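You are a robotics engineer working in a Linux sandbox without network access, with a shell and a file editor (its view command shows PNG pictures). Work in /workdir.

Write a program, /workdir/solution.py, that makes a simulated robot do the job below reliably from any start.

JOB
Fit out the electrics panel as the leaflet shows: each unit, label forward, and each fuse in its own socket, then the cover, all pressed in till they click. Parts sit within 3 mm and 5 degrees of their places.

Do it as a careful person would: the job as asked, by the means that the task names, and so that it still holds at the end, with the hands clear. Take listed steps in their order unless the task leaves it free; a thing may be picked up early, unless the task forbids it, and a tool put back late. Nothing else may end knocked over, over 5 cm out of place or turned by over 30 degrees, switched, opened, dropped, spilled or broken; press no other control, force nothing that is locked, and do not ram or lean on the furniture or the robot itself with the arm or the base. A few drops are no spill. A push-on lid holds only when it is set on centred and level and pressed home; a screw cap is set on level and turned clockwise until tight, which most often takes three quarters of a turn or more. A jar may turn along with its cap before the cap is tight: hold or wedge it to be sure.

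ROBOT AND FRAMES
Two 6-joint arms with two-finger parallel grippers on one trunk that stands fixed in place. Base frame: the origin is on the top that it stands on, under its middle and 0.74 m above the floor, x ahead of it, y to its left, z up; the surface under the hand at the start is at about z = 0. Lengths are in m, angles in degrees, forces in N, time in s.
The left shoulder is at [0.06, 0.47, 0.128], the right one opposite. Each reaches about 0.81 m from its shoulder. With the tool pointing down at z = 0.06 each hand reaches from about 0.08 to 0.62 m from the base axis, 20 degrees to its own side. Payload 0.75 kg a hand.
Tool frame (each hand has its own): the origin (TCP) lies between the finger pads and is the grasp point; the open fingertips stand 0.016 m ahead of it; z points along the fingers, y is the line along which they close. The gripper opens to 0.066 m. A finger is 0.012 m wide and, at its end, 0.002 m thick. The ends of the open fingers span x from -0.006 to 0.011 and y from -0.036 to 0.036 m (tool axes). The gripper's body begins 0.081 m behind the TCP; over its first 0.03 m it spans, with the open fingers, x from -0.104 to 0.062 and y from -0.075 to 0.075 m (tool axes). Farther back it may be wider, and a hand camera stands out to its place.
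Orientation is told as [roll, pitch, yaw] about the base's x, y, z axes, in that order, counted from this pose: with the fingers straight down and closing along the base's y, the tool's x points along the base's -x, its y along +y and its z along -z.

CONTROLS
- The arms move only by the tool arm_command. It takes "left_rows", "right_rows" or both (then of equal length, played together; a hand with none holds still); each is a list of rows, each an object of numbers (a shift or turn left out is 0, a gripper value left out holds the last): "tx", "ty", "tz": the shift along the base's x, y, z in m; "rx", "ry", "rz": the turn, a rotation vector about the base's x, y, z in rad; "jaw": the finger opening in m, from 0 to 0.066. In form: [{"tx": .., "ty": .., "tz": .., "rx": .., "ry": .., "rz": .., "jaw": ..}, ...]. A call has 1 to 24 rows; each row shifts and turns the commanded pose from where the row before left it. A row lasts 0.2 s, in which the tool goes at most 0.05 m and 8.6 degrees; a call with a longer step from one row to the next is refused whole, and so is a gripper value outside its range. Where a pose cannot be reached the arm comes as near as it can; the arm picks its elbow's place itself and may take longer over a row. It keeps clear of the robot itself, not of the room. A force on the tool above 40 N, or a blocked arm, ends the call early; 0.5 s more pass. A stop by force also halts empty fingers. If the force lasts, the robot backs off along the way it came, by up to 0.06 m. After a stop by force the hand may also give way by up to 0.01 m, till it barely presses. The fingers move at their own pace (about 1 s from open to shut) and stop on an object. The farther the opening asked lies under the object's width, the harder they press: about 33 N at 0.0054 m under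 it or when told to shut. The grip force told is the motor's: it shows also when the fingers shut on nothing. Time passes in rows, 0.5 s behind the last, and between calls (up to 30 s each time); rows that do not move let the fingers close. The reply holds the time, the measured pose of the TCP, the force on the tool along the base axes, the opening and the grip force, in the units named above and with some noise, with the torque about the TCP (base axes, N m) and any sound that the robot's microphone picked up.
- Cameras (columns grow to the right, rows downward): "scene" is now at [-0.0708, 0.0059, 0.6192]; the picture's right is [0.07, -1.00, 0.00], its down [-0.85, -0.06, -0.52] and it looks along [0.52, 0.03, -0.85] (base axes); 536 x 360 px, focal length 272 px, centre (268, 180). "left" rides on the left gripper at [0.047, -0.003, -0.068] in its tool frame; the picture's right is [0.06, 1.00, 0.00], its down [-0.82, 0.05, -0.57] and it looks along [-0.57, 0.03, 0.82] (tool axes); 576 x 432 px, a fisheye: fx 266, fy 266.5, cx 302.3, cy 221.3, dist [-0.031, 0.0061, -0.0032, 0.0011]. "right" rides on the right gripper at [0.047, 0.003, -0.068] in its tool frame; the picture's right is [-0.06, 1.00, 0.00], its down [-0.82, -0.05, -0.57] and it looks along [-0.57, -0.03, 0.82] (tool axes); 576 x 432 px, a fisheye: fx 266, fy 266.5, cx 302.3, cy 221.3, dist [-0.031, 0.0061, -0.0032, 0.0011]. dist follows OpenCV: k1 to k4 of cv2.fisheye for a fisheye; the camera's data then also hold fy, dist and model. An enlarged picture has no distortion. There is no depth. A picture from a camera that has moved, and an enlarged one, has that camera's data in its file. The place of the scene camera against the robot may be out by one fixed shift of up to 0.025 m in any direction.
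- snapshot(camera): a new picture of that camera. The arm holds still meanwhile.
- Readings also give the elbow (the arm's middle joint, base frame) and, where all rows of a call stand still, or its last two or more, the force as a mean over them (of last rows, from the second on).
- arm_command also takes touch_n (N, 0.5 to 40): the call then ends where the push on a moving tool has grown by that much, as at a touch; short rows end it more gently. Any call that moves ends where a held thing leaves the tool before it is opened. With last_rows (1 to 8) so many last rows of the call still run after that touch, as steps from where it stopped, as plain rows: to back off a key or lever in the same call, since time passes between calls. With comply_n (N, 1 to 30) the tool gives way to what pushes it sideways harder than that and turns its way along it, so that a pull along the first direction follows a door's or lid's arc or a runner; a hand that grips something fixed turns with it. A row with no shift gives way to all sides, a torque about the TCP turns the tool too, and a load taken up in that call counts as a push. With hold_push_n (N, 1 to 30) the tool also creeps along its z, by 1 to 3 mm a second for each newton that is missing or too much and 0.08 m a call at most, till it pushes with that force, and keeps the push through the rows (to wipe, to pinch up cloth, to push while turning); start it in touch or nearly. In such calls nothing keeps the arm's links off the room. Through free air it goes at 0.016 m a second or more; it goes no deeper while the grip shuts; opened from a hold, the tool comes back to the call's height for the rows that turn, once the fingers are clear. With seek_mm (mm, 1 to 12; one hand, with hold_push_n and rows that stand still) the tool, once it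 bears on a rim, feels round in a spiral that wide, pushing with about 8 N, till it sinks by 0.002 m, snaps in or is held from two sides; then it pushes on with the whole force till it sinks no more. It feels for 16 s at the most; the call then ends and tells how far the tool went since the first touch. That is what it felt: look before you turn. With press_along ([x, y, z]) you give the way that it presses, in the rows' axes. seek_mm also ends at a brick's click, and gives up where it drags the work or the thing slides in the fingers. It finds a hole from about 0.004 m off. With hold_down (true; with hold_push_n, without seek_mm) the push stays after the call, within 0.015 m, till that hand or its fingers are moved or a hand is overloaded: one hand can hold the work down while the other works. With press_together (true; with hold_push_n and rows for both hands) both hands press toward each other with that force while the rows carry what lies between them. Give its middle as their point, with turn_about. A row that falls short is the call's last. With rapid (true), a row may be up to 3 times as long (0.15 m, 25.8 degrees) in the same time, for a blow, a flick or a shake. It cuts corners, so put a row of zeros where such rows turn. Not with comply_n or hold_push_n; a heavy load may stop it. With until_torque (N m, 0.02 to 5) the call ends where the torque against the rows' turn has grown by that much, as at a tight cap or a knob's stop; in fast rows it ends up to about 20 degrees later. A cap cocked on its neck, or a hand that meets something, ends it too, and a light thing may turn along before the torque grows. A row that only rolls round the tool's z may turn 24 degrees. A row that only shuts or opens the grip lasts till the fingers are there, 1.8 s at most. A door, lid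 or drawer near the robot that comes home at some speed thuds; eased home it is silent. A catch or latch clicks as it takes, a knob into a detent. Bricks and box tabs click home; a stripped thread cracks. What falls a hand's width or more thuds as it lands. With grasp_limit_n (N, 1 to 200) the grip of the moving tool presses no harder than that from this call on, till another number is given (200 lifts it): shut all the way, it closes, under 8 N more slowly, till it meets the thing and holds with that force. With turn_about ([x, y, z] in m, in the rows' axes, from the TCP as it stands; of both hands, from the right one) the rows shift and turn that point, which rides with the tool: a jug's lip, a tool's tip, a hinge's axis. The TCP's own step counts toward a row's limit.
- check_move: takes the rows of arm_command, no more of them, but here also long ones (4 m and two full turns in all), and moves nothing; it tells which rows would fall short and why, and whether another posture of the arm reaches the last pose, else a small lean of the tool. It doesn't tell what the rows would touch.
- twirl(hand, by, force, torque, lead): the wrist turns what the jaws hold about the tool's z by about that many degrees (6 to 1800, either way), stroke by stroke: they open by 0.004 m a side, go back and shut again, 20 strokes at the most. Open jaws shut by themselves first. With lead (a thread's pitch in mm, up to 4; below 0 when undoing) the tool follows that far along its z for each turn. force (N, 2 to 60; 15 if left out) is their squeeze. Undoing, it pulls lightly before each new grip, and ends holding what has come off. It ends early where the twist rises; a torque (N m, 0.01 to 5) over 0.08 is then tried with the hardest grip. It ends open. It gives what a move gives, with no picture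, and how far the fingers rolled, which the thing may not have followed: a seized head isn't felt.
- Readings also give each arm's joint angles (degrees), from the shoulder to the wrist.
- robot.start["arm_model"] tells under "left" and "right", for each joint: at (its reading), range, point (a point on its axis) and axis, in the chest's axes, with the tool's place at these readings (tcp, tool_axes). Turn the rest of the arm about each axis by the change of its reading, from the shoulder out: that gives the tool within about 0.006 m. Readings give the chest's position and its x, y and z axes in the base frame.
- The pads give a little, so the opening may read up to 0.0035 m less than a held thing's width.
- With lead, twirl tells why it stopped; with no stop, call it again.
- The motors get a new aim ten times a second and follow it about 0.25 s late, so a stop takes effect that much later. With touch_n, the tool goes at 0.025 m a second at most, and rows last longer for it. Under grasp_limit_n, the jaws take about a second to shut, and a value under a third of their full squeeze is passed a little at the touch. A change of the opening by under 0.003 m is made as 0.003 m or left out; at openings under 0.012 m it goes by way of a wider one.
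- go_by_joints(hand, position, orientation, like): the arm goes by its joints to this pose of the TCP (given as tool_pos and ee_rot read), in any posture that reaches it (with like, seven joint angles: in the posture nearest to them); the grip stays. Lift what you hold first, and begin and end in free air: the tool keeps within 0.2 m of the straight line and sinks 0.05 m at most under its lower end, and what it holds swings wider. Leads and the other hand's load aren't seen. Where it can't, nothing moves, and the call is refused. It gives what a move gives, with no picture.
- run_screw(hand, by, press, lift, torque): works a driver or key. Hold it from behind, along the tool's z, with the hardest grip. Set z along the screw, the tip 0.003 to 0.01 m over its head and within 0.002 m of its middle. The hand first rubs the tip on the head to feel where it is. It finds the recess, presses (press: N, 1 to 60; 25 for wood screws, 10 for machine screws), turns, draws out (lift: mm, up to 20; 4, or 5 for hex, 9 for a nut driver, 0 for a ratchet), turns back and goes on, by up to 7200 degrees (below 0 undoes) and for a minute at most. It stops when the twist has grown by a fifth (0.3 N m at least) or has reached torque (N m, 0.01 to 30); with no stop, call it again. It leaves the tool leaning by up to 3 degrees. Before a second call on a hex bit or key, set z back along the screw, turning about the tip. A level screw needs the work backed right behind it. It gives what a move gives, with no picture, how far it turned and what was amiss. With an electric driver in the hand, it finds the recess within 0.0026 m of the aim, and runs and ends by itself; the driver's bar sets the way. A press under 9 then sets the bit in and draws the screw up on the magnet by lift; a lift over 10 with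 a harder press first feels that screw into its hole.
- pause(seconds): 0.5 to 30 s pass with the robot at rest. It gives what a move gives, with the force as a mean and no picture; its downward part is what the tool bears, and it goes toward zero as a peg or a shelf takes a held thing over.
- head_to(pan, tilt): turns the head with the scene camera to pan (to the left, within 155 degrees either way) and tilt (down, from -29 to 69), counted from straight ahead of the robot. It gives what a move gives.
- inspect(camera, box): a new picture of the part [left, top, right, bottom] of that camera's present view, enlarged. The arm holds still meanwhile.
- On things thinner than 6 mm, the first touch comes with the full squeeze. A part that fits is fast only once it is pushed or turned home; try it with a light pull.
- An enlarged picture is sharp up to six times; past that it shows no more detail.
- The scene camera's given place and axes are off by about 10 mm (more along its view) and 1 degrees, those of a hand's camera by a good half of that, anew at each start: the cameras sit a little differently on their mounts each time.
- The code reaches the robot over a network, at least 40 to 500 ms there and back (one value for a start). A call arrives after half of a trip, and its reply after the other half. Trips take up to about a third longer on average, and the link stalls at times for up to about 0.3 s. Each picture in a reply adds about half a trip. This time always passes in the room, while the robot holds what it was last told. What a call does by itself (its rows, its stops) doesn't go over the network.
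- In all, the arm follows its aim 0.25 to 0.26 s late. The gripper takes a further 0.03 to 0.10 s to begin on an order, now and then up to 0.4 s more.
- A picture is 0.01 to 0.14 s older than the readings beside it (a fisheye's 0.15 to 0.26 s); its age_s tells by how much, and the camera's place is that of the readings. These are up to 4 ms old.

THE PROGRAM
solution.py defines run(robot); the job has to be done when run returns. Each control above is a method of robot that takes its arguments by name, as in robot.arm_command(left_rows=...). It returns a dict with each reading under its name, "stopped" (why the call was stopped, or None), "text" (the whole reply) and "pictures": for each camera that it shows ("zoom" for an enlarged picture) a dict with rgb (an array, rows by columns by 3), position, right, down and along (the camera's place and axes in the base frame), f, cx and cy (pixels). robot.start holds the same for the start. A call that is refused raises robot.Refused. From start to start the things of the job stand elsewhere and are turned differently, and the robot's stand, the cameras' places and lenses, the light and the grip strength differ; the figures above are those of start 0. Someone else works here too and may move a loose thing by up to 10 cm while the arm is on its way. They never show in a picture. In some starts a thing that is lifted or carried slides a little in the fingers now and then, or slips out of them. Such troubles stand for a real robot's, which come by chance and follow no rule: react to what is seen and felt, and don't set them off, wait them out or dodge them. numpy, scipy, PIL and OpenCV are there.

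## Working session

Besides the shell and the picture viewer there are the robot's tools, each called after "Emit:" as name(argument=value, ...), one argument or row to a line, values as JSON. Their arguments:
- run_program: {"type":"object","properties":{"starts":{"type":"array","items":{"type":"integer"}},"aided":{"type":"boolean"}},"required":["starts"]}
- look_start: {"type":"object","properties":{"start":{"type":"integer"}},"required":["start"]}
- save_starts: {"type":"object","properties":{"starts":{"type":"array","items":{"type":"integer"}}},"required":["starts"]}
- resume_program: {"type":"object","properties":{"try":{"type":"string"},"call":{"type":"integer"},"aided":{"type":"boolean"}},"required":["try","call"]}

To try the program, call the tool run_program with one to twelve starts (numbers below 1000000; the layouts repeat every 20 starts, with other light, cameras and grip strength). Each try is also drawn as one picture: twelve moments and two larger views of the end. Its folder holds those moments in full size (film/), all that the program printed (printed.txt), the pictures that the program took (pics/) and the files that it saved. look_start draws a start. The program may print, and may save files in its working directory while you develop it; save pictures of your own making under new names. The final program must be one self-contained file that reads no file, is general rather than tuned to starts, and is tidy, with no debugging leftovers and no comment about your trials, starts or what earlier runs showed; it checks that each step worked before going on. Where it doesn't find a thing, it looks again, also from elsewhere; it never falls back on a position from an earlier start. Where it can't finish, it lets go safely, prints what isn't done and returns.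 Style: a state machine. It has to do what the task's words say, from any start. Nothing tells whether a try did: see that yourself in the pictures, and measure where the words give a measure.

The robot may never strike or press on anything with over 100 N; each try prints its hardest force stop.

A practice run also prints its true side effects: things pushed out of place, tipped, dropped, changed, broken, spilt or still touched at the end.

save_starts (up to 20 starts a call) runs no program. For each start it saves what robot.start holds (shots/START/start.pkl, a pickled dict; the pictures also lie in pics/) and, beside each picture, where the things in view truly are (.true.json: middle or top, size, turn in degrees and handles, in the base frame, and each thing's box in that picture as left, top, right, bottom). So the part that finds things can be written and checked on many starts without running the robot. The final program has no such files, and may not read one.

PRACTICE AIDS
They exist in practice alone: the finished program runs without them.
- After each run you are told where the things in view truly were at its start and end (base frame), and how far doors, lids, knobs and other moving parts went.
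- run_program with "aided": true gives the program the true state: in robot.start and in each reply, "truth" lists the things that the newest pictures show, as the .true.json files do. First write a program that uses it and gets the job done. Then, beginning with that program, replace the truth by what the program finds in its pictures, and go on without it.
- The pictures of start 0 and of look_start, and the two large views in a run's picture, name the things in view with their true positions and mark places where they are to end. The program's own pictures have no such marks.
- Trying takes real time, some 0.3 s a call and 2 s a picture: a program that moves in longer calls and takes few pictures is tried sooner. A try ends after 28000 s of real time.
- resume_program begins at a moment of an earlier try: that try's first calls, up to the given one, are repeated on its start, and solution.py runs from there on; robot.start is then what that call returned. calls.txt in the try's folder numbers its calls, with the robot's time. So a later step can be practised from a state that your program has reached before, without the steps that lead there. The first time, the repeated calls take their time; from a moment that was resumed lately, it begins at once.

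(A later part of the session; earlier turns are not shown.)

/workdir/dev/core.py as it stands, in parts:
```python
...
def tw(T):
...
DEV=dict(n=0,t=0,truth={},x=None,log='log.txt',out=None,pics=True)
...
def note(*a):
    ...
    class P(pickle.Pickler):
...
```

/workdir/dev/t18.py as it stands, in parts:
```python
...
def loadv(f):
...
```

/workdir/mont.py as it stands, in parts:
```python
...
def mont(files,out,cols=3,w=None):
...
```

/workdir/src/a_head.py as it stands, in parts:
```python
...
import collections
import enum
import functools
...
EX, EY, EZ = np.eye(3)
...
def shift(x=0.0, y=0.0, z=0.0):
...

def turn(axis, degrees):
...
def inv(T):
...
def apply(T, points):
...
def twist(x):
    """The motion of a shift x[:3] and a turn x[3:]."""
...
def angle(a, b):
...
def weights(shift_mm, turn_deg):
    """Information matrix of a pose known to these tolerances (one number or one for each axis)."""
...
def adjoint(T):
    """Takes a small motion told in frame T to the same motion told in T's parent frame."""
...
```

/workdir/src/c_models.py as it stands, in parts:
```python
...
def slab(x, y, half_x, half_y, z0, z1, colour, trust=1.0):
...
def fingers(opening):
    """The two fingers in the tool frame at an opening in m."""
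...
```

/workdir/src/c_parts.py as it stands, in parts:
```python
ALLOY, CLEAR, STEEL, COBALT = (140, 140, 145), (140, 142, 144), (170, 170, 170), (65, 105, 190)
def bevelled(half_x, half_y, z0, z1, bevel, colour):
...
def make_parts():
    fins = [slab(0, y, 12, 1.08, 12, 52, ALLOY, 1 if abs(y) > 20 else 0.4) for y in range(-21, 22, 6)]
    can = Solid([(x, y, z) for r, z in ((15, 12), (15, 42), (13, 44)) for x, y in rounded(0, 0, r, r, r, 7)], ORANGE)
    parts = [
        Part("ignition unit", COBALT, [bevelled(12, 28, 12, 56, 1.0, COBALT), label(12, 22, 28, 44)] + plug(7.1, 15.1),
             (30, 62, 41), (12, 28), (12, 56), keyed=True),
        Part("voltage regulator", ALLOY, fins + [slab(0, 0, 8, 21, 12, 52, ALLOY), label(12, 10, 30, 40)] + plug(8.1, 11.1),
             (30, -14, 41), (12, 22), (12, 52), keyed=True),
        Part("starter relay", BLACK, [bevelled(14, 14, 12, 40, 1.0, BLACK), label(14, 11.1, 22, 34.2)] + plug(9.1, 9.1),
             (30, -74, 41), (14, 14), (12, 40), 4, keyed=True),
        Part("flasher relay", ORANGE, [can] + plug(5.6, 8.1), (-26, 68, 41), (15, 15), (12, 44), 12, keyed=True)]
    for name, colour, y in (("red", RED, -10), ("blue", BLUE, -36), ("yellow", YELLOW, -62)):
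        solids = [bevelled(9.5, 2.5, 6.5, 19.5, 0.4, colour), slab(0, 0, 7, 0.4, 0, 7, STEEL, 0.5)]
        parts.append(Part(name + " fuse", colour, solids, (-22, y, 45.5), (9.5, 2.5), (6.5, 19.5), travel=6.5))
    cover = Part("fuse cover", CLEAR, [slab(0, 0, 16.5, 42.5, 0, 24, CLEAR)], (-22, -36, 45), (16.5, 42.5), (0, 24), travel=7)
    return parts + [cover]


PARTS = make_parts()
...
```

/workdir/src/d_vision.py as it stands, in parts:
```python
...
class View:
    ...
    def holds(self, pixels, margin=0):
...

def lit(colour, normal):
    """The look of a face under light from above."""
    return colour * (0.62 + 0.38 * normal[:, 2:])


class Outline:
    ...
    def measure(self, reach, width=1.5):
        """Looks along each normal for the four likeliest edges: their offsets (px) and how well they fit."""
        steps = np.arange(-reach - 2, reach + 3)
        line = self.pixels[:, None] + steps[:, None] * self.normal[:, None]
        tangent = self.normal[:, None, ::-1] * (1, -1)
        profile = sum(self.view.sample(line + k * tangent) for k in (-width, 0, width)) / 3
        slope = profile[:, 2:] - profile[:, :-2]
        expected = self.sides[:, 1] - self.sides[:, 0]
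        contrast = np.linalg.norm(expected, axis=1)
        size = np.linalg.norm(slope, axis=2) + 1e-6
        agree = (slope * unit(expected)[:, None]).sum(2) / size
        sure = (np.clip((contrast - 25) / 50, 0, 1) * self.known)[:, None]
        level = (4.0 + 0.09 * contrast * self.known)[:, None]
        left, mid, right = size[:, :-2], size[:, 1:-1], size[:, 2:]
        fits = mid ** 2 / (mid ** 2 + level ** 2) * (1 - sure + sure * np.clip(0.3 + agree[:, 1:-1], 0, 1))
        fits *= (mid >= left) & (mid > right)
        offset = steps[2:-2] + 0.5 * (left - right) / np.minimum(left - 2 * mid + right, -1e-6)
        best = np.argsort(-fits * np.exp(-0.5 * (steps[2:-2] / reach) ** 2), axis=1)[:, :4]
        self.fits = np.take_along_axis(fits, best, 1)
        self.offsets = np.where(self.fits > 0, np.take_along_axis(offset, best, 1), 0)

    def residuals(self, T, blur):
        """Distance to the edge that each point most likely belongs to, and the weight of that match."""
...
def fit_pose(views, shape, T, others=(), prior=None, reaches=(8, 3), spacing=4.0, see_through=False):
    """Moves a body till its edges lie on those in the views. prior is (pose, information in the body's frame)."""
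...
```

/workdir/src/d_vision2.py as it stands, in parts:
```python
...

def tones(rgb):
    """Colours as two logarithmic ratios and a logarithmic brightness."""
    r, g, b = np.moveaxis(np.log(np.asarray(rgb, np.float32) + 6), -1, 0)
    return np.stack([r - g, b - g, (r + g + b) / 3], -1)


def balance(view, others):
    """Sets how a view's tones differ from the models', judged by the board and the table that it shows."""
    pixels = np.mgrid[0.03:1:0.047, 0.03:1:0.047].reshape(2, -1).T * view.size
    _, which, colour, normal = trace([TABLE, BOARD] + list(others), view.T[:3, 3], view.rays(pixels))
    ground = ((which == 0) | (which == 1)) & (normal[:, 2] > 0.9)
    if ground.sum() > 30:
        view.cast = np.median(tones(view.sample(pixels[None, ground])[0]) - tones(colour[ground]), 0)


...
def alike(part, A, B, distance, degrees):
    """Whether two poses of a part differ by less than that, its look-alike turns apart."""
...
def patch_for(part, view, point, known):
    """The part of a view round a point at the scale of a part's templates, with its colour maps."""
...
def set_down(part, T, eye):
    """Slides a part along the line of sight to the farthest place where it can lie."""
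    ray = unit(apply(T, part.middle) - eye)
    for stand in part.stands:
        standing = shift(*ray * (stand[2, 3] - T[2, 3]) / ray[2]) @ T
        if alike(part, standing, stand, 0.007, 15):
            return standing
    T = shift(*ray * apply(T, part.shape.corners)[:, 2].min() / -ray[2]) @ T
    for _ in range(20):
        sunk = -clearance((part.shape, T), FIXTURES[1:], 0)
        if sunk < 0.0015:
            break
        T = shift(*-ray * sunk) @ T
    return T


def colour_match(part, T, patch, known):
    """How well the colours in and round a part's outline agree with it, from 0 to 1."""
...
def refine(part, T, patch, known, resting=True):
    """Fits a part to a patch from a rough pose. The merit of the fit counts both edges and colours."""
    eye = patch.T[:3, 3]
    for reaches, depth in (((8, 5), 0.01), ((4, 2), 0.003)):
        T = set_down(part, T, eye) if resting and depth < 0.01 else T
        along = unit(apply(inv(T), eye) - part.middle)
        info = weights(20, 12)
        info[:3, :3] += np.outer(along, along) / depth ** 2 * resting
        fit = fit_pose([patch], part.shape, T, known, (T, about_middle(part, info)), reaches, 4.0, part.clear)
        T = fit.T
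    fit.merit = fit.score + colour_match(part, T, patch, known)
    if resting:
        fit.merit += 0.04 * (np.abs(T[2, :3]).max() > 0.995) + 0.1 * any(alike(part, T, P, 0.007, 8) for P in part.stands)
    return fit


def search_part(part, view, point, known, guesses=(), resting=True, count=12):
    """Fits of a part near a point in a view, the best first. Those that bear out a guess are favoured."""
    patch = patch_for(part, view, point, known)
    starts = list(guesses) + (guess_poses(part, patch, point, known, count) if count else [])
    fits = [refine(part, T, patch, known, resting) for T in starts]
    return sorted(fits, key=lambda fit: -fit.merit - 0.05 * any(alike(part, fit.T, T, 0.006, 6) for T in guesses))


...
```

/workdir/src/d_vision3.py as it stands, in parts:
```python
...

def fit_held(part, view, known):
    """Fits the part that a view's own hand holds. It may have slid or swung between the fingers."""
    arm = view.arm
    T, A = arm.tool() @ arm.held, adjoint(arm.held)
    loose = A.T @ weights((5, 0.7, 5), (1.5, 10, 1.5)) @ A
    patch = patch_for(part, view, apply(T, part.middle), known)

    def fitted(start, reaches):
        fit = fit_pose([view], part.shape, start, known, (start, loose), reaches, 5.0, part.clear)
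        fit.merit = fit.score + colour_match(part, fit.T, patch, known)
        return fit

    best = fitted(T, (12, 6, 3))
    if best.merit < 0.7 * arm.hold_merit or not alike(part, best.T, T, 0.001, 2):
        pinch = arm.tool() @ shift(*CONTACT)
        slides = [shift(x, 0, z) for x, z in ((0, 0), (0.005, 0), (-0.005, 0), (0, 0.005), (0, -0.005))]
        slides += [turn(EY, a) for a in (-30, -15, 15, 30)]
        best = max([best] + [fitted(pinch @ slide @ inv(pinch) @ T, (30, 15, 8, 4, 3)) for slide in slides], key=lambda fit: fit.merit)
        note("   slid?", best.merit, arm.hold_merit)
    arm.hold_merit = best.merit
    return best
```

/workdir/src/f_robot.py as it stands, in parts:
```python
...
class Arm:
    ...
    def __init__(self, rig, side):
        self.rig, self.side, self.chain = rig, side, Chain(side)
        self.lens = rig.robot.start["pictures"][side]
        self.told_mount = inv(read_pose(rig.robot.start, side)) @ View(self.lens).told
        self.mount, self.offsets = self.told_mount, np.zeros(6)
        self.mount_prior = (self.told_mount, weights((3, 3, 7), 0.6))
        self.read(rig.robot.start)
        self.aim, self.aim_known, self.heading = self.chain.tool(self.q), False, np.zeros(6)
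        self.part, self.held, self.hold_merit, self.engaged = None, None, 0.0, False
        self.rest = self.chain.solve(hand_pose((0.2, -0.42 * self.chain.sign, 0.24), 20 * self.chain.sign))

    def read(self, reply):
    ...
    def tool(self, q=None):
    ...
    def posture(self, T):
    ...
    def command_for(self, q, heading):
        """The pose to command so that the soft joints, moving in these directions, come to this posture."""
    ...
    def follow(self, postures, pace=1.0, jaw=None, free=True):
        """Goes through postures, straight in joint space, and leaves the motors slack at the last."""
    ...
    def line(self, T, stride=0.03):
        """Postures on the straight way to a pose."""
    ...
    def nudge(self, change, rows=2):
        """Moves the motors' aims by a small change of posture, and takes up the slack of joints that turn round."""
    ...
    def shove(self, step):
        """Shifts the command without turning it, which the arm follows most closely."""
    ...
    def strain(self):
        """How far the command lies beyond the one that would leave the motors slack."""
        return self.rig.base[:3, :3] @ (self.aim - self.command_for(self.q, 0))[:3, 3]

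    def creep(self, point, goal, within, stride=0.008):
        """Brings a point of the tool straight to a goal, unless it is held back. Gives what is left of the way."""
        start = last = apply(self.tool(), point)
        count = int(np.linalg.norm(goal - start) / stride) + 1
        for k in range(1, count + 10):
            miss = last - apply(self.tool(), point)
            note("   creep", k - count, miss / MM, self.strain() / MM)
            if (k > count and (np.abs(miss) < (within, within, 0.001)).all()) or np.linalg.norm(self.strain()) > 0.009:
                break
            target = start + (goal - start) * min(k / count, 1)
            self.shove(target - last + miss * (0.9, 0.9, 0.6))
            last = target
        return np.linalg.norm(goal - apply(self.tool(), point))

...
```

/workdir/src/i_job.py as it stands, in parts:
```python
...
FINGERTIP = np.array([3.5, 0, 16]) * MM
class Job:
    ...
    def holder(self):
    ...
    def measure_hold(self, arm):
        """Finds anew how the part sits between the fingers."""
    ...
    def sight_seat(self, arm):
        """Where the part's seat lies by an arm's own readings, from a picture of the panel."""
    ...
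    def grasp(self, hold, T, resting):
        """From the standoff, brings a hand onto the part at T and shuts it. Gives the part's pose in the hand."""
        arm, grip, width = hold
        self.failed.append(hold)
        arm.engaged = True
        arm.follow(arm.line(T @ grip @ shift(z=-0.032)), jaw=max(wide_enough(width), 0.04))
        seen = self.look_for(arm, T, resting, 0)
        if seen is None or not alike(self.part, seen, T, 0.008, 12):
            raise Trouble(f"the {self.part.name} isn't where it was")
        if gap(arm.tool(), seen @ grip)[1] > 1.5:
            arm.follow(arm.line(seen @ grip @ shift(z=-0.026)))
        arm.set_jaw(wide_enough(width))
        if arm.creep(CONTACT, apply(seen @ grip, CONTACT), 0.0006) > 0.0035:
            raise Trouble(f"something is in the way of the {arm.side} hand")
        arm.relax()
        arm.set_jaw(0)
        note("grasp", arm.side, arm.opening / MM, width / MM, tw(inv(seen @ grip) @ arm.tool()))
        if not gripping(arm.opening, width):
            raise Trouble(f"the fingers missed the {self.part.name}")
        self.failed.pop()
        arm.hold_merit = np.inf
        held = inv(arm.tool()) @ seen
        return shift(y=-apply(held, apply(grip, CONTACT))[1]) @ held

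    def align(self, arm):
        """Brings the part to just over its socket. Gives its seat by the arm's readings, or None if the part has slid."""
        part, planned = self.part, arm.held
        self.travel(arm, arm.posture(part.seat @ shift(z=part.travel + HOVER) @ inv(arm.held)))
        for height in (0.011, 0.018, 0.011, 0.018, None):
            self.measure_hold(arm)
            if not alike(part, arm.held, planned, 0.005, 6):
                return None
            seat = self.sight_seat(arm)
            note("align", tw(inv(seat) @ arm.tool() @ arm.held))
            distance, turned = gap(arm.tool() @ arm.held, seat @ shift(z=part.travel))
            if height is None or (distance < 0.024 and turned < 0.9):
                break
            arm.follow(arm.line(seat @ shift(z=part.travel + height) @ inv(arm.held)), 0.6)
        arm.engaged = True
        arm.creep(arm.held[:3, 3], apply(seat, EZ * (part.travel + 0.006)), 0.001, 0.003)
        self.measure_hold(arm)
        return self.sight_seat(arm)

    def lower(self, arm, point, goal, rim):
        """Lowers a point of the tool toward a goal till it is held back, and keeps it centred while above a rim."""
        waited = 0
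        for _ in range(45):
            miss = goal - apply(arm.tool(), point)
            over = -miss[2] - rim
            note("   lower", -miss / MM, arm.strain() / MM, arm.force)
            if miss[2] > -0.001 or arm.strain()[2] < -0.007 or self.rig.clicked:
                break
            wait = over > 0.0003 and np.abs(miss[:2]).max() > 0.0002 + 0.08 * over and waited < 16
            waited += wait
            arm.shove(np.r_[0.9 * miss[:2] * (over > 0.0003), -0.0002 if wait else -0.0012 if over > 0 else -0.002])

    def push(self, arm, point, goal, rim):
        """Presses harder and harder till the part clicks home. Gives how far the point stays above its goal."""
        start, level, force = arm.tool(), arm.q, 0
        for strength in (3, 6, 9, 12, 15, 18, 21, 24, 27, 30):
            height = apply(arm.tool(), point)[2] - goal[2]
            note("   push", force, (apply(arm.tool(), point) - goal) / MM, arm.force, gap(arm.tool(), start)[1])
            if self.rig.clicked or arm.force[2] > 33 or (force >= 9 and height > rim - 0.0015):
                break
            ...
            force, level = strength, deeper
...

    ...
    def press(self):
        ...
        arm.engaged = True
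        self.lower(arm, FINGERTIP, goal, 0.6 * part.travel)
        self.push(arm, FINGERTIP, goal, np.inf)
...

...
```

View /workdir/tmp/m.png

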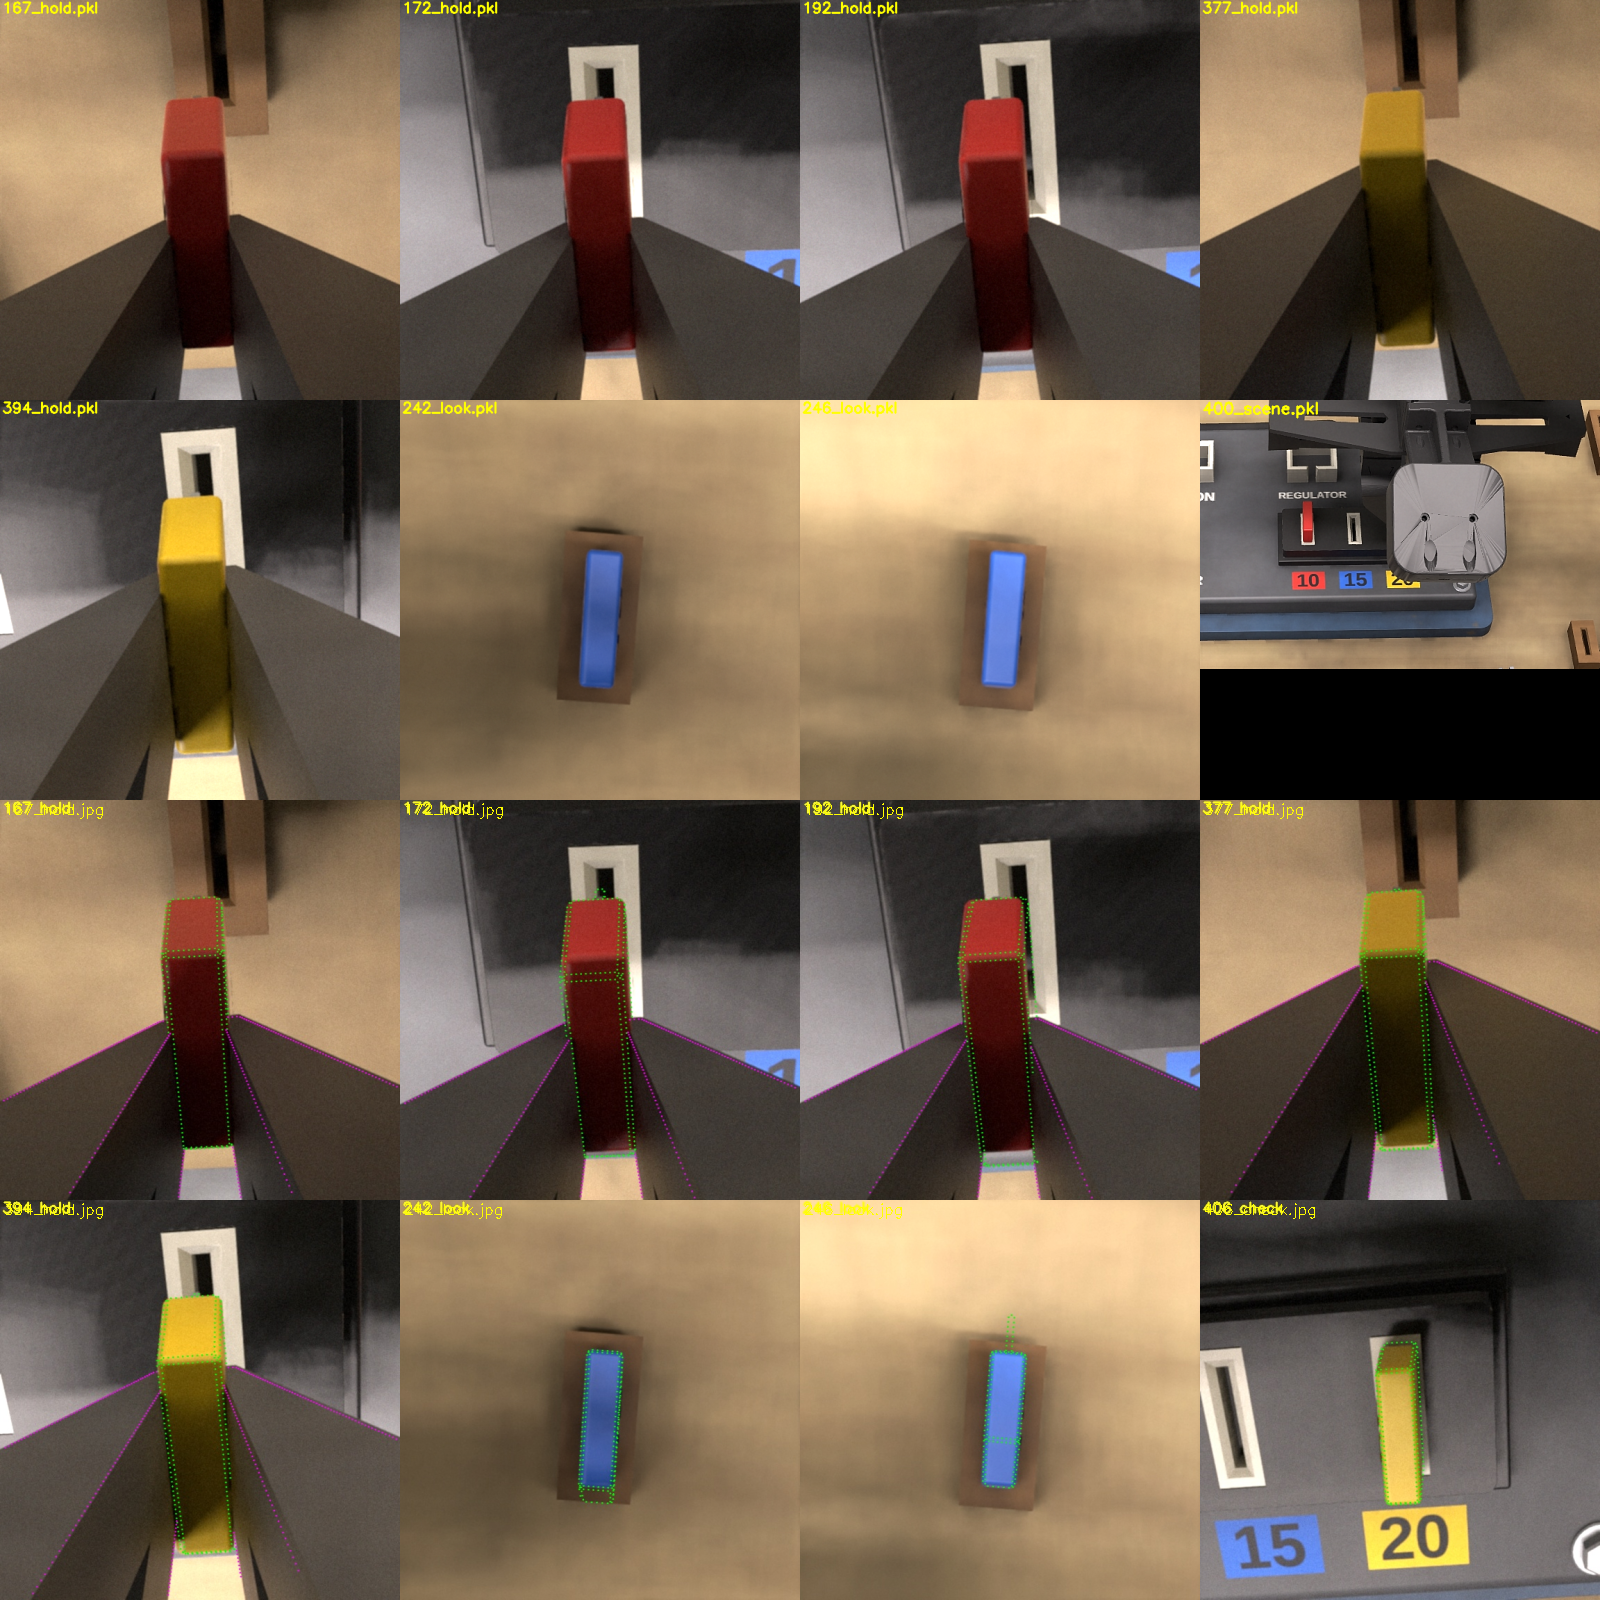

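```bash
cd /workdir; python - <<'EOF'
def sub(f,a,b,n=1):
    s=open(f).read(); assert a in s,(f,a); open(f,'w').write(s.replace(a,b) if n==0 else s.replace(a,b,n))
f='src/d_vision2.py'
sub(f,'''    for stand in part.stands:
        standing = shift(*ray * (stand[2, 3] - T[2, 3]) / ray[2]) @ T
        if alike(part, standing, stand, 0.007, 15):
            return standing
''','')
sub(f,'''    fit.merit = fit.score + colour_match(part, T, patch, known)
    if resting:
        fit.merit += 0.04 * (np.abs(T[2, :3]).max() > 0.995) + 0.1 * any(alike(part, T, P, 0.007, 8) for P in part.stands)
    return fit
''','''    fit.merit = fit.score + colour_match(part, T, patch, known) + 0.04 * (resting and np.abs(T[2, :3]).max() > 0.995)
    return fit


def fit_standing(part, stand, patch, known):
    """Fits a fuse that stands upright in a holder. Seen edge on, its tilt doesn't show, so this pose is favoured."""
    fit = fit_pose([patch], part.shape, stand, known, (stand, weights((3, 3, 0.1), (0.3, 0.1, 3))), (26, 13, 6, 3))
    fit.merit = 1.2 * (fit.score + colour_match(part, fit.T, patch, known))
    return fit
''')
sub(f,'''    fits = [refine(part, T, patch, known, resting) for T in starts]
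''','''    fits = [refine(part, T, patch, known, resting) for T in starts]
    fits += [fit_standing(part, T, patch, known) for T in part.stands if np.linalg.norm(apply(T, part.middle) - point) < 0.02]
''')
s=open(f).read()
a=s.index('def tones'); b=s.index('def balance')
t=s[a:b]; open(f,'w').write(s[:a]+s[b:])
f='src/d_vision.py'
sub(f,'def lit(',t+'def lit(')
sub(f,'''        fits *= (mid >= left) & (mid > right)
''','''        fits *= (mid >= left) & (mid > right)
        hues = tones(self.sides)[..., :2]
        for side, shown in enumerate((profile[:, :-4], profile[:, 4:])):
            vivid = np.flatnonzero((hues[:, side] ** 2).sum(1) > 0.45)
            hue = hues[vivid, side, None]
            fits[vivid] *= np.clip(2 * (tones(shown[vivid])[..., :2] * hue).sum(2) / (hue ** 2).sum(2), 0.1, 1)
''')
sub('src/c_parts.py','solids = [bevelled(9.5, 2.5, 6.5, 19.5, 0.4, colour), slab(0, 0, 7, 0.4, 0, 7, STEEL, 0.5)]','solids = [slab(0, 0, 9.45, 2.45, 6.55, 19.45, colour), slab(0, 0, 7, 0.4, 0, 7, STEEL, 0.5)]')
f='src/f_robot.py'
sub(f,'''        """How far the command lies beyond the one that would leave the motors slack."""
        return self.rig.base[:3, :3] @ (self.aim - self.command_for(self.q, 0))[:3, 3]
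''','''        """How far the command lies beyond the one that would just keep the joints moving."""
        return self.rig.base[:3, :3] @ (self.aim - self.command_for(self.q, 0.8 * self.heading))[:3, 3]

    def set_off(self, step):
        """Takes a first step, and with it the slack out of the joints."""
        self.nudge(self.posture(shift(*step) @ self.tool()) - self.q)
''')
sub(f,'''np.linalg.norm(self.strain()) > 0.009:
                break
            target = start + (goal - start) * min(k / count, 1)
            self.shove(target - last + miss * (0.9, 0.9, 0.6))
''','''np.linalg.norm(self.strain()) > 0.013:
                break
            target = start + (goal - start) * min(k / count, 1)
            (self.shove if k > 1 else self.set_off)(target - last + miss * (0.9, 0.9, 0.6))
''')
f='src/i_job.py'
s=open(f).read()
a=s.index('        for height in (0.011, 0.018'); b=s.index('    def push(self')
s=s[:a]+'''        for height in (0.01, 0.018, 0.01, None):
            self.measure_hold(arm)
            if not alike(part, arm.held, planned, 0.005, 6):
                return None
            seat = self.sight_seat(arm)
            note("align", tw(inv(seat) @ arm.tool() @ arm.held))
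            distance, turned = gap(arm.tool() @ arm.held, seat @ shift(z=part.travel))
            if height is None or (distance < 0.023 and turned < 1.3):
                return seat
            arm.follow(arm.line(seat @ shift(z=part.travel + height) @ inv(arm.held)), 0.6)

    def lower(self, arm, point, goal, rim):
        """Lowers a point of the tool toward a goal till it is held back, and keeps it centred while above a rim."""
        arm.engaged = True
        arm.set_off((goal - apply(arm.tool(), point)) * (1, 1, 0) - 0.003 * EZ)
        waited, stalled, lowest = 0, 0.0, np.inf
        while True:
            miss = goal - apply(arm.tool(), point)
            over = -miss[2] - rim
            note("   lower", -miss / MM, arm.strain() / MM, arm.force)
            if over < lowest - 0.0004:
                stalled, lowest = 0.0, over
            if over < -0.003 or stalled > 0.007 or self.rig.clicked:
                return
            wait = over > 0.0005 and np.abs(miss[:2]).max() > 0.0003 + 0.12 * over and waited < 12
            step = 0.0003 if wait else 0.002
            waited, stalled = waited + wait, stalled + step
            arm.shove(np.r_[0.9 * miss[:2] * (over > 0.0005), -step])

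'''+s[b:]
open(f,'w').write(s)
sub(f,'''        note("align", tw(inv(seat) @ arm.tool() @ arm.held))
        self.rig.clicked''','''        self.rig.clicked''')
sub(f,'''        arm.engaged = True
        self.lower(arm, FINGERTIP''','''        self.lower(arm, FINGERTIP''')
f='src/d_vision3.py'
s=open(f).read()
s=s[:s.index('def fit_held')]+'''def fit_held(part, view, known):
    """Fits the part that a view's own hand holds. It may have slid or swung between the fingers."""
    arm = view.arm
    T, A, pinch = arm.tool() @ arm.held, adjoint(arm.held), arm.tool() @ shift(*CONTACT)
    patch = patch_for(part, view, apply(T, part.middle), known)

    def fitted(start, reaches, play):
        prior = (start, A.T @ weights((play, 0.7, play), (1.5, 2 * play, 1.5)) @ A)
        fit = fit_pose([view], part.shape, start, known, prior, reaches, 4.0, part.clear)
        fit.merit = fit.score + colour_match(part, fit.T, patch, known)
        return fit

    slides = [HERE] + [shift(*0.005 * way) for way in (EX, -EX, EZ, -EZ)] + [turn(EY, a) for a in (-30, -12, 12, 30)]
    still = fitted(T, (6, 3), 1)
    slid = max((fitted(pinch @ slide @ inv(pinch) @ T, (28, 14, 7, 3), 5) for slide in slides), key=lambda fit: fit.merit)
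    note("   slid?", still.merit, slid.merit, tw(inv(pinch) @ slid.T @ inv(T) @ pinch))
    return slid if slid.merit > still.merit + 0.03 else still
'''
open(f,'w').write(s)
sub('src/f_robot.py',"self.part, self.held, self.hold_merit, self.engaged = None, None, 0.0, False","self.part, self.held, self.engaged = None, None, False")
sub('src/i_job.py',"        arm.hold_merit = np.inf\n","")
EOF
cat > dev/t21.py <<'EOF'
# holds under slides
from t18 import *
import glob,io
from multiprocessing import Pool
cv2.setNumThreads(1)
class A: pass
def one(f):
    DEV['out']=io.StringIO(); v=loadv(f); e=v.e; n=int(f.split('/')[-1][:3]); T=e['poses'][0]
    x=e['x']; tr={k:t for k,t in e['truth'].items() if t['n']>=n-1}
    c=[(np.linalg.norm(np.array(tr[p.name]['centre'])-(x,0,0)-apply(T,p.middle)),k) for k,p in enumerate(PARTS) if p.name in tr]
    part=PARTS[min(c)[1]]; t=tr[part.name]; tool=e['arm'][0]
    a=v.arm=A(); a.tool=lambda:tool; pinch=tool@shift(*CONTACT); out=[]; rs=np.random.default_rng(n); t0=time.time()
    for k in range(4):
        d=rs.normal(0,1,3)*(3*MM,3*MM,7*DEG)*(k>0)
        a.held=inv(tool)@pinch@twist([d[0],0,d[1],0,d[2],0])@inv(pinch)@T
        fit=fit_held(part,v,FIXTURES+v.hand)
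        err=apply(fit.T,part.middle)-(np.array(t['centre'])-(x,0,0))
        out.append('%.2f %4.1f %5.1f'%(fit.merit,np.linalg.norm(err)/MM,angle(fit.T[:3,2],EZ)-t['tilt']))
    return '%s %-8s %.1fs | '%(f[5:8]+f[-13:-9],part.name[:8],(time.time()-t0)/4)+' | '.join(out)
fs=[f for g in sys.argv[2:] for f in sorted(glob.glob('runs/%s_*/dbg/*_hold.pkl'%g))][::int(sys.argv[1])]
with Pool(2) as P: print('\n'.join(P.map(one,fs,1)))
EOF
export OMP_NUM_THREADS=1 OPENBLAS_NUM_THREADS=1; python dev/t21.py 1 018; python dev/t21.py 4 014
```

```text
018/167 red fuse 0.4s | 0.64  1.4  -0.9 | 0.64  0.9   0.9 | 0.61  0.9   0.8 | 0.65  2.1   3.4
018/169 red fuse 0.6s | 0.47  1.0   0.3 | 0.51  7.7  16.0 | 0.49  2.0   6.4 | 0.49  1.9   5.0
018/172 red fuse 0.6s | 0.65  6.7   1.6 | 0.64  1.4   1.2 | 0.68  8.9  12.6 | 0.63  1.4   1.2
018/173 red fuse 0.6s | 0.68  1.4   1.2 | 0.61  1.6  12.7 | 0.71  7.9  16.3 | 0.62  2.3   5.4
018/175 red fuse 0.6s | 0.83  6.5  34.0 | 0.85  2.6  -5.8 | 0.83  2.6  -5.8 | 0.76  1.4   2.1
018/176 red fuse 0.5s | 0.96 17.5  25.4 | 0.79  0.6   7.5 | 0.80  0.5   7.5 | 0.82  2.6  -5.0
018/178 red fuse 0.6s | 0.48  2.1   2.3 | 0.46  1.6   3.7 | 0.48  0.4   7.1 | 0.45  2.7  11.6
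018/181 red fuse 0.6s | 0.73  1.8   1.3 | 0.70  2.8   3.7 | 0.75  1.8   1.3 | 0.73  9.0  17.1
018/184 red fuse 0.6s | 0.58  1.4  -1.9 | 0.64  6.6  13.1 | 0.58  0.9   7.9 | 0.65  5.4  10.7
018/187 red fuse 0.8s | 0.67  1.3  -1.5 | 0.70  1.3  -1.5 | 0.69  6.1  14.4 | 0.69  1.3  -1.5
018/192 red fuse 0.7s | 0.60  1.0  -0.7 | 0.63  1.9   3.7 | 0.61  1.0  -0.6 | 0.60  1.0  -0.7
018/377 yellow f 0.4s | 0.46  0.6   2.2 | 0.47  2.7  19.6 | 0.46  2.0  17.6 | 0.46  2.7  19.4
018/379 yellow f 0.7s | 0.44  1.8   1.7 | 0.45  4.5  42.0 | 0.51 10.9  23.0 | 0.46 10.6  19.5
018/382 yellow f 0.6s | 0.56  2.3   2.3 | 0.61  4.7  23.2 | 0.59  7.6   3.5 | 0.58  4.7  23.1
018/385 yellow f 0.7s | 0.48  1.1   0.3 | 0.60  5.9  22.4 | 0.53  1.3   8.9 | 0.57  5.5  22.6
018/394 yellow f 0.7s | 0.59  1.2   8.4 | 0.60  1.2   8.3 | 0.58  1.2   8.3 | 0.60  5.0  40.5
014/070 ignition 0.7s | 1.30  1.7   0.2 | 1.32  1.7   0.2 | 1.30  1.7   0.2 | 1.30  1.7   0.2
014/096 ignition 0.9s | 0.48  0.8  -0.3 | 0.51  5.6   6.5 | 0.49  3.7   2.6 | 0.51  6.8   8.4
014/133 ignition 0.7s | 0.49  1.5   1.0 | 0.51  1.5   1.1 | 0.51  1.5   1.1 | 0.50  1.5   1.1
014/206 voltage  1.0s | 0.62  1.3   0.4 | 0.61  1.3   0.4 | 0.61  1.3   0.4 | 0.60  1.3   0.4
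014/269 starter  0.6s | 1.04  0.9  -1.0 | 1.07  0.9  -1.0 | 1.06  0.9  -1.0 | 1.07  0.9  -1.0
014/296 starter  1.1s | 0.56  1.5   0.2 | 0.57  1.5   0.2 | 0.57  1.5   0.2 | 0.57  1.5   0.2
014/333 starter  0.9s | 0.47  1.1  -0.5 | 0.40  0.6   0.5 | 0.47  1.1  -0.6 | 0.42 12.8  -0.7
014/384 starter  1.1s | 0.46  1.7  -0.7 | 0.39  1.3   0.7 | 0.45  1.4   2.0 | 0.45  1.4   2.2
014/414 starter  1.0s | 0.46  0.9   0.4 | 0.45  0.9   0.4 | 0.45  0.9   0.4 | 0.35  1.4   1.5
014/487 flasher  0.5s | 0.70  0.5   0.5 | 0.70  0.5   0.5 | 0.70  0.5   0.5 | 0.70  0.5   0.5
014/513 flasher  0.5s | 0.80  1.1  -0.2 | 0.79  1.1  -0.2 | 0.79  1.1  -0.2 | 0.79  1.1  -0.2
014/532 flasher  0.7s | 1.03  0.2   0.2 | 1.03  0.2   0.2 | 1.03  0.2   0.2 | 1.04  0.2   0.2
```

```bash
cd /workdir; python - <<'EOF'
f='src/d_vision3.py'
s=open(f).read()
s=s[:s.index('def fit_held')]+'''def lift_shadows(view, colour):
    """A copy of a view in which all that has the hue of a vivid colour is lit up."""
    hue, seen = tones(colour)[:2], (tones(view.smooth) - view.cast)[..., :2]
    view = copy.copy(view)
    if hue @ hue > 0.45:
        along, across = np.moveaxis(seen @ np.array([hue, hue[::-1] * (1, -1)]).T / (hue @ hue), -1, 0)
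        own = np.clip((along - 0.4) / 0.35, 0, 1) * np.clip(3 - 5 * np.abs(across) / np.maximum(along, 0.1), 0, 1)
        view.rgb = view.smooth = (view.smooth + 0.55 * own[..., None] * colour).astype(np.float32)
    return view


def fit_held(part, view, known):
    """Fits the part that a view's own hand holds. It may have slid or swung between the fingers."""
    arm, view = view.arm, lift_shadows(view, part.colour)
    T, A, pinch = arm.tool() @ arm.held, adjoint(arm.held), arm.tool() @ shift(*CONTACT)
    patch = patch_for(part, view, apply(T, part.middle), known)

    def fitted(start, reaches, play):
        prior = (start, A.T @ weights((play, 0.7, play), (1.5, 2 * play, 1.5)) @ A)
        fit = fit_pose([view], part.shape, start, known, prior, reaches, 4.0, part.clear)
        fit.merit = fit.score + colour_match(part, fit.T, patch, known)
        return fit

    slides = [HERE] + [shift(*0.005 * way) for way in (EX, -EX, EZ, -EZ)] + [turn(EY, a) for a in (-30, -12, 12, 30)]
    still = fitted(T, (6, 3), 1)
    slid = max((fitted(pinch @ slide @ inv(pinch) @ T, (28, 14, 7, 3), 5) for slide in slides), key=lambda fit: fit.merit)
    note("   slid?", still.merit, slid.merit, tw(inv(pinch) @ slid.T @ inv(T) @ pinch))
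    return slid if slid.merit > still.merit + 0.03 else still
'''
open(f,'w').write(s)
f='src/a_head.py'; s=open(f).read(); open(f,'w').write(s.replace('import enum','import copy\nimport enum'))
EOF
export OMP_NUM_THREADS=1 OPENBLAS_NUM_THREADS=1; python dev/t21.py 1 018; python dev/t21.py 4 014 | grep -E "ign|fla"
cat > dev/t22.py <<'EOF'
from t18 import *
ims=[]
for k,f in ((4,'018_start0/dbg/172'),(4,'018_start0/dbg/178'),(6,'018_start0/dbg/379'),(0,'014_start0/dbg/096')):
    v=loadv('runs/%s_hold.pkl'%f); part=PARTS[k]; w=lift_shadows(v,part.colour); ims.append(np.clip(w.rgb[:,:,::-1],0,255).astype(np.uint8))
    p=patch_for(part,w,apply(v.e['poses'][0],part.middle),FIXTURES+v.hand); ims.append(np.dstack([p.colours[0]*255]*3).astype(np.uint8))
mont(ims,'tmp/m.png',4,360)
EOF
python dev/t22.py
```

```text
018/167 red fuse 0.4s | 1.25  0.9   0.7 | 1.29  0.4  17.1 | 1.26  0.8   3.7 | 1.28  0.8   2.1
018/169 red fuse 0.6s | 0.96  1.0   3.7 | 0.98  1.0   3.6 | 0.94  1.1   3.7 | 0.96  1.1   4.0
018/172 red fuse 0.7s | 1.01  2.3   1.1 | 1.03  2.4   2.4 | 0.96  2.3   7.6 | 0.99  2.2   1.1
018/173 red fuse 0.6s | 1.03  2.2   0.9 | 0.89  0.9  11.3 | 0.96  1.4   5.7 | 0.83  2.0   8.8
018/175 red fuse 0.7s | 0.97  0.6   3.7 | 0.98  0.3   5.3 | 0.98  0.3   5.3 | 0.99  0.6   7.2
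018/176 red fuse 0.6s | 0.97  0.6   4.0 | 1.01  0.7   7.5 | 0.98  0.7   7.4 | 0.97  0.3   5.3
018/178 red fuse 0.6s | 0.97  1.7   2.1 | 0.99  1.0   2.5 | 0.97  0.9   5.6 | 0.92  3.0   6.1
018/181 red fuse 0.6s | 0.97  1.7   0.4 | 0.84  3.0   3.6 | 1.00  1.1   7.1 | 0.94  1.9   0.4
018/184 red fuse 0.7s | 1.02  1.5   1.4 | 1.02  2.0   3.5 | 0.97  2.1   7.6 | 1.02  1.6   1.7
018/187 red fuse 0.7s | 0.98  1.8   1.8 | 0.99  2.6   2.5 | 0.97  2.0   2.1 | 0.90  1.4   5.3
018/192 red fuse 0.7s | 0.94  3.6   1.5 | 0.91  3.8  -0.1 | 0.93  3.8  -0.1 | 0.92  3.7   3.7
018/377 yellow f 0.4s | 1.24  0.7   5.1 | 1.27  0.2   7.0 | 1.25  2.4   5.4 | 1.19  0.8  16.5
018/379 yellow f 0.6s | 0.99  1.7  10.6 | 0.94  0.9   1.3 | 0.93  1.0   3.0 | 0.97  1.6  10.5
018/382 yellow f 0.7s | 0.87  2.4   9.0 | 0.84  2.1   1.7 | 0.91  2.0   1.7 | 0.86  1.9   1.6
018/385 yellow f 0.6s | 0.98  2.0  10.4 | 0.94  4.3   1.0 | 0.99  1.9  10.8 | 0.95  1.6   0.4
018/394 yellow f 0.7s | 0.91  1.7   0.8 | 0.87  5.3  15.2 | 0.94  8.4  31.0 | 1.00  9.1  18.0
014/070 ignition 0.6s | 1.26  1.9   0.1 | 1.27  1.9   0.1 | 1.26  1.9   0.1 | 1.25  1.9   0.1
014/096 ignition 0.8s | 0.72  1.5   0.4 | 0.74  3.6   3.9 | 0.82  3.5   2.7 | 0.82  3.5   2.6
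014/133 ignition 0.8s | 0.76  4.6  -0.6 | 0.76  4.7  -0.6 | 0.79  4.5  -0.7 | 0.77  4.6  -0.6
014/487 flasher  0.5s | 0.75  0.5   0.7 | 0.75  0.5   0.7 | 0.71  0.1  -1.6 | 0.70  0.2  -1.6
014/513 flasher  0.5s | 0.92  1.2   0.0 | 0.92  1.2   0.0 | 0.93  1.2   0.0 | 0.93  1.2   0.0
014/532 flasher  0.9s | 0.82  0.3   0.2 | 0.82  0.3   0.2 | 0.83  0.3   0.2 | 0.82  0.3   0.2
```

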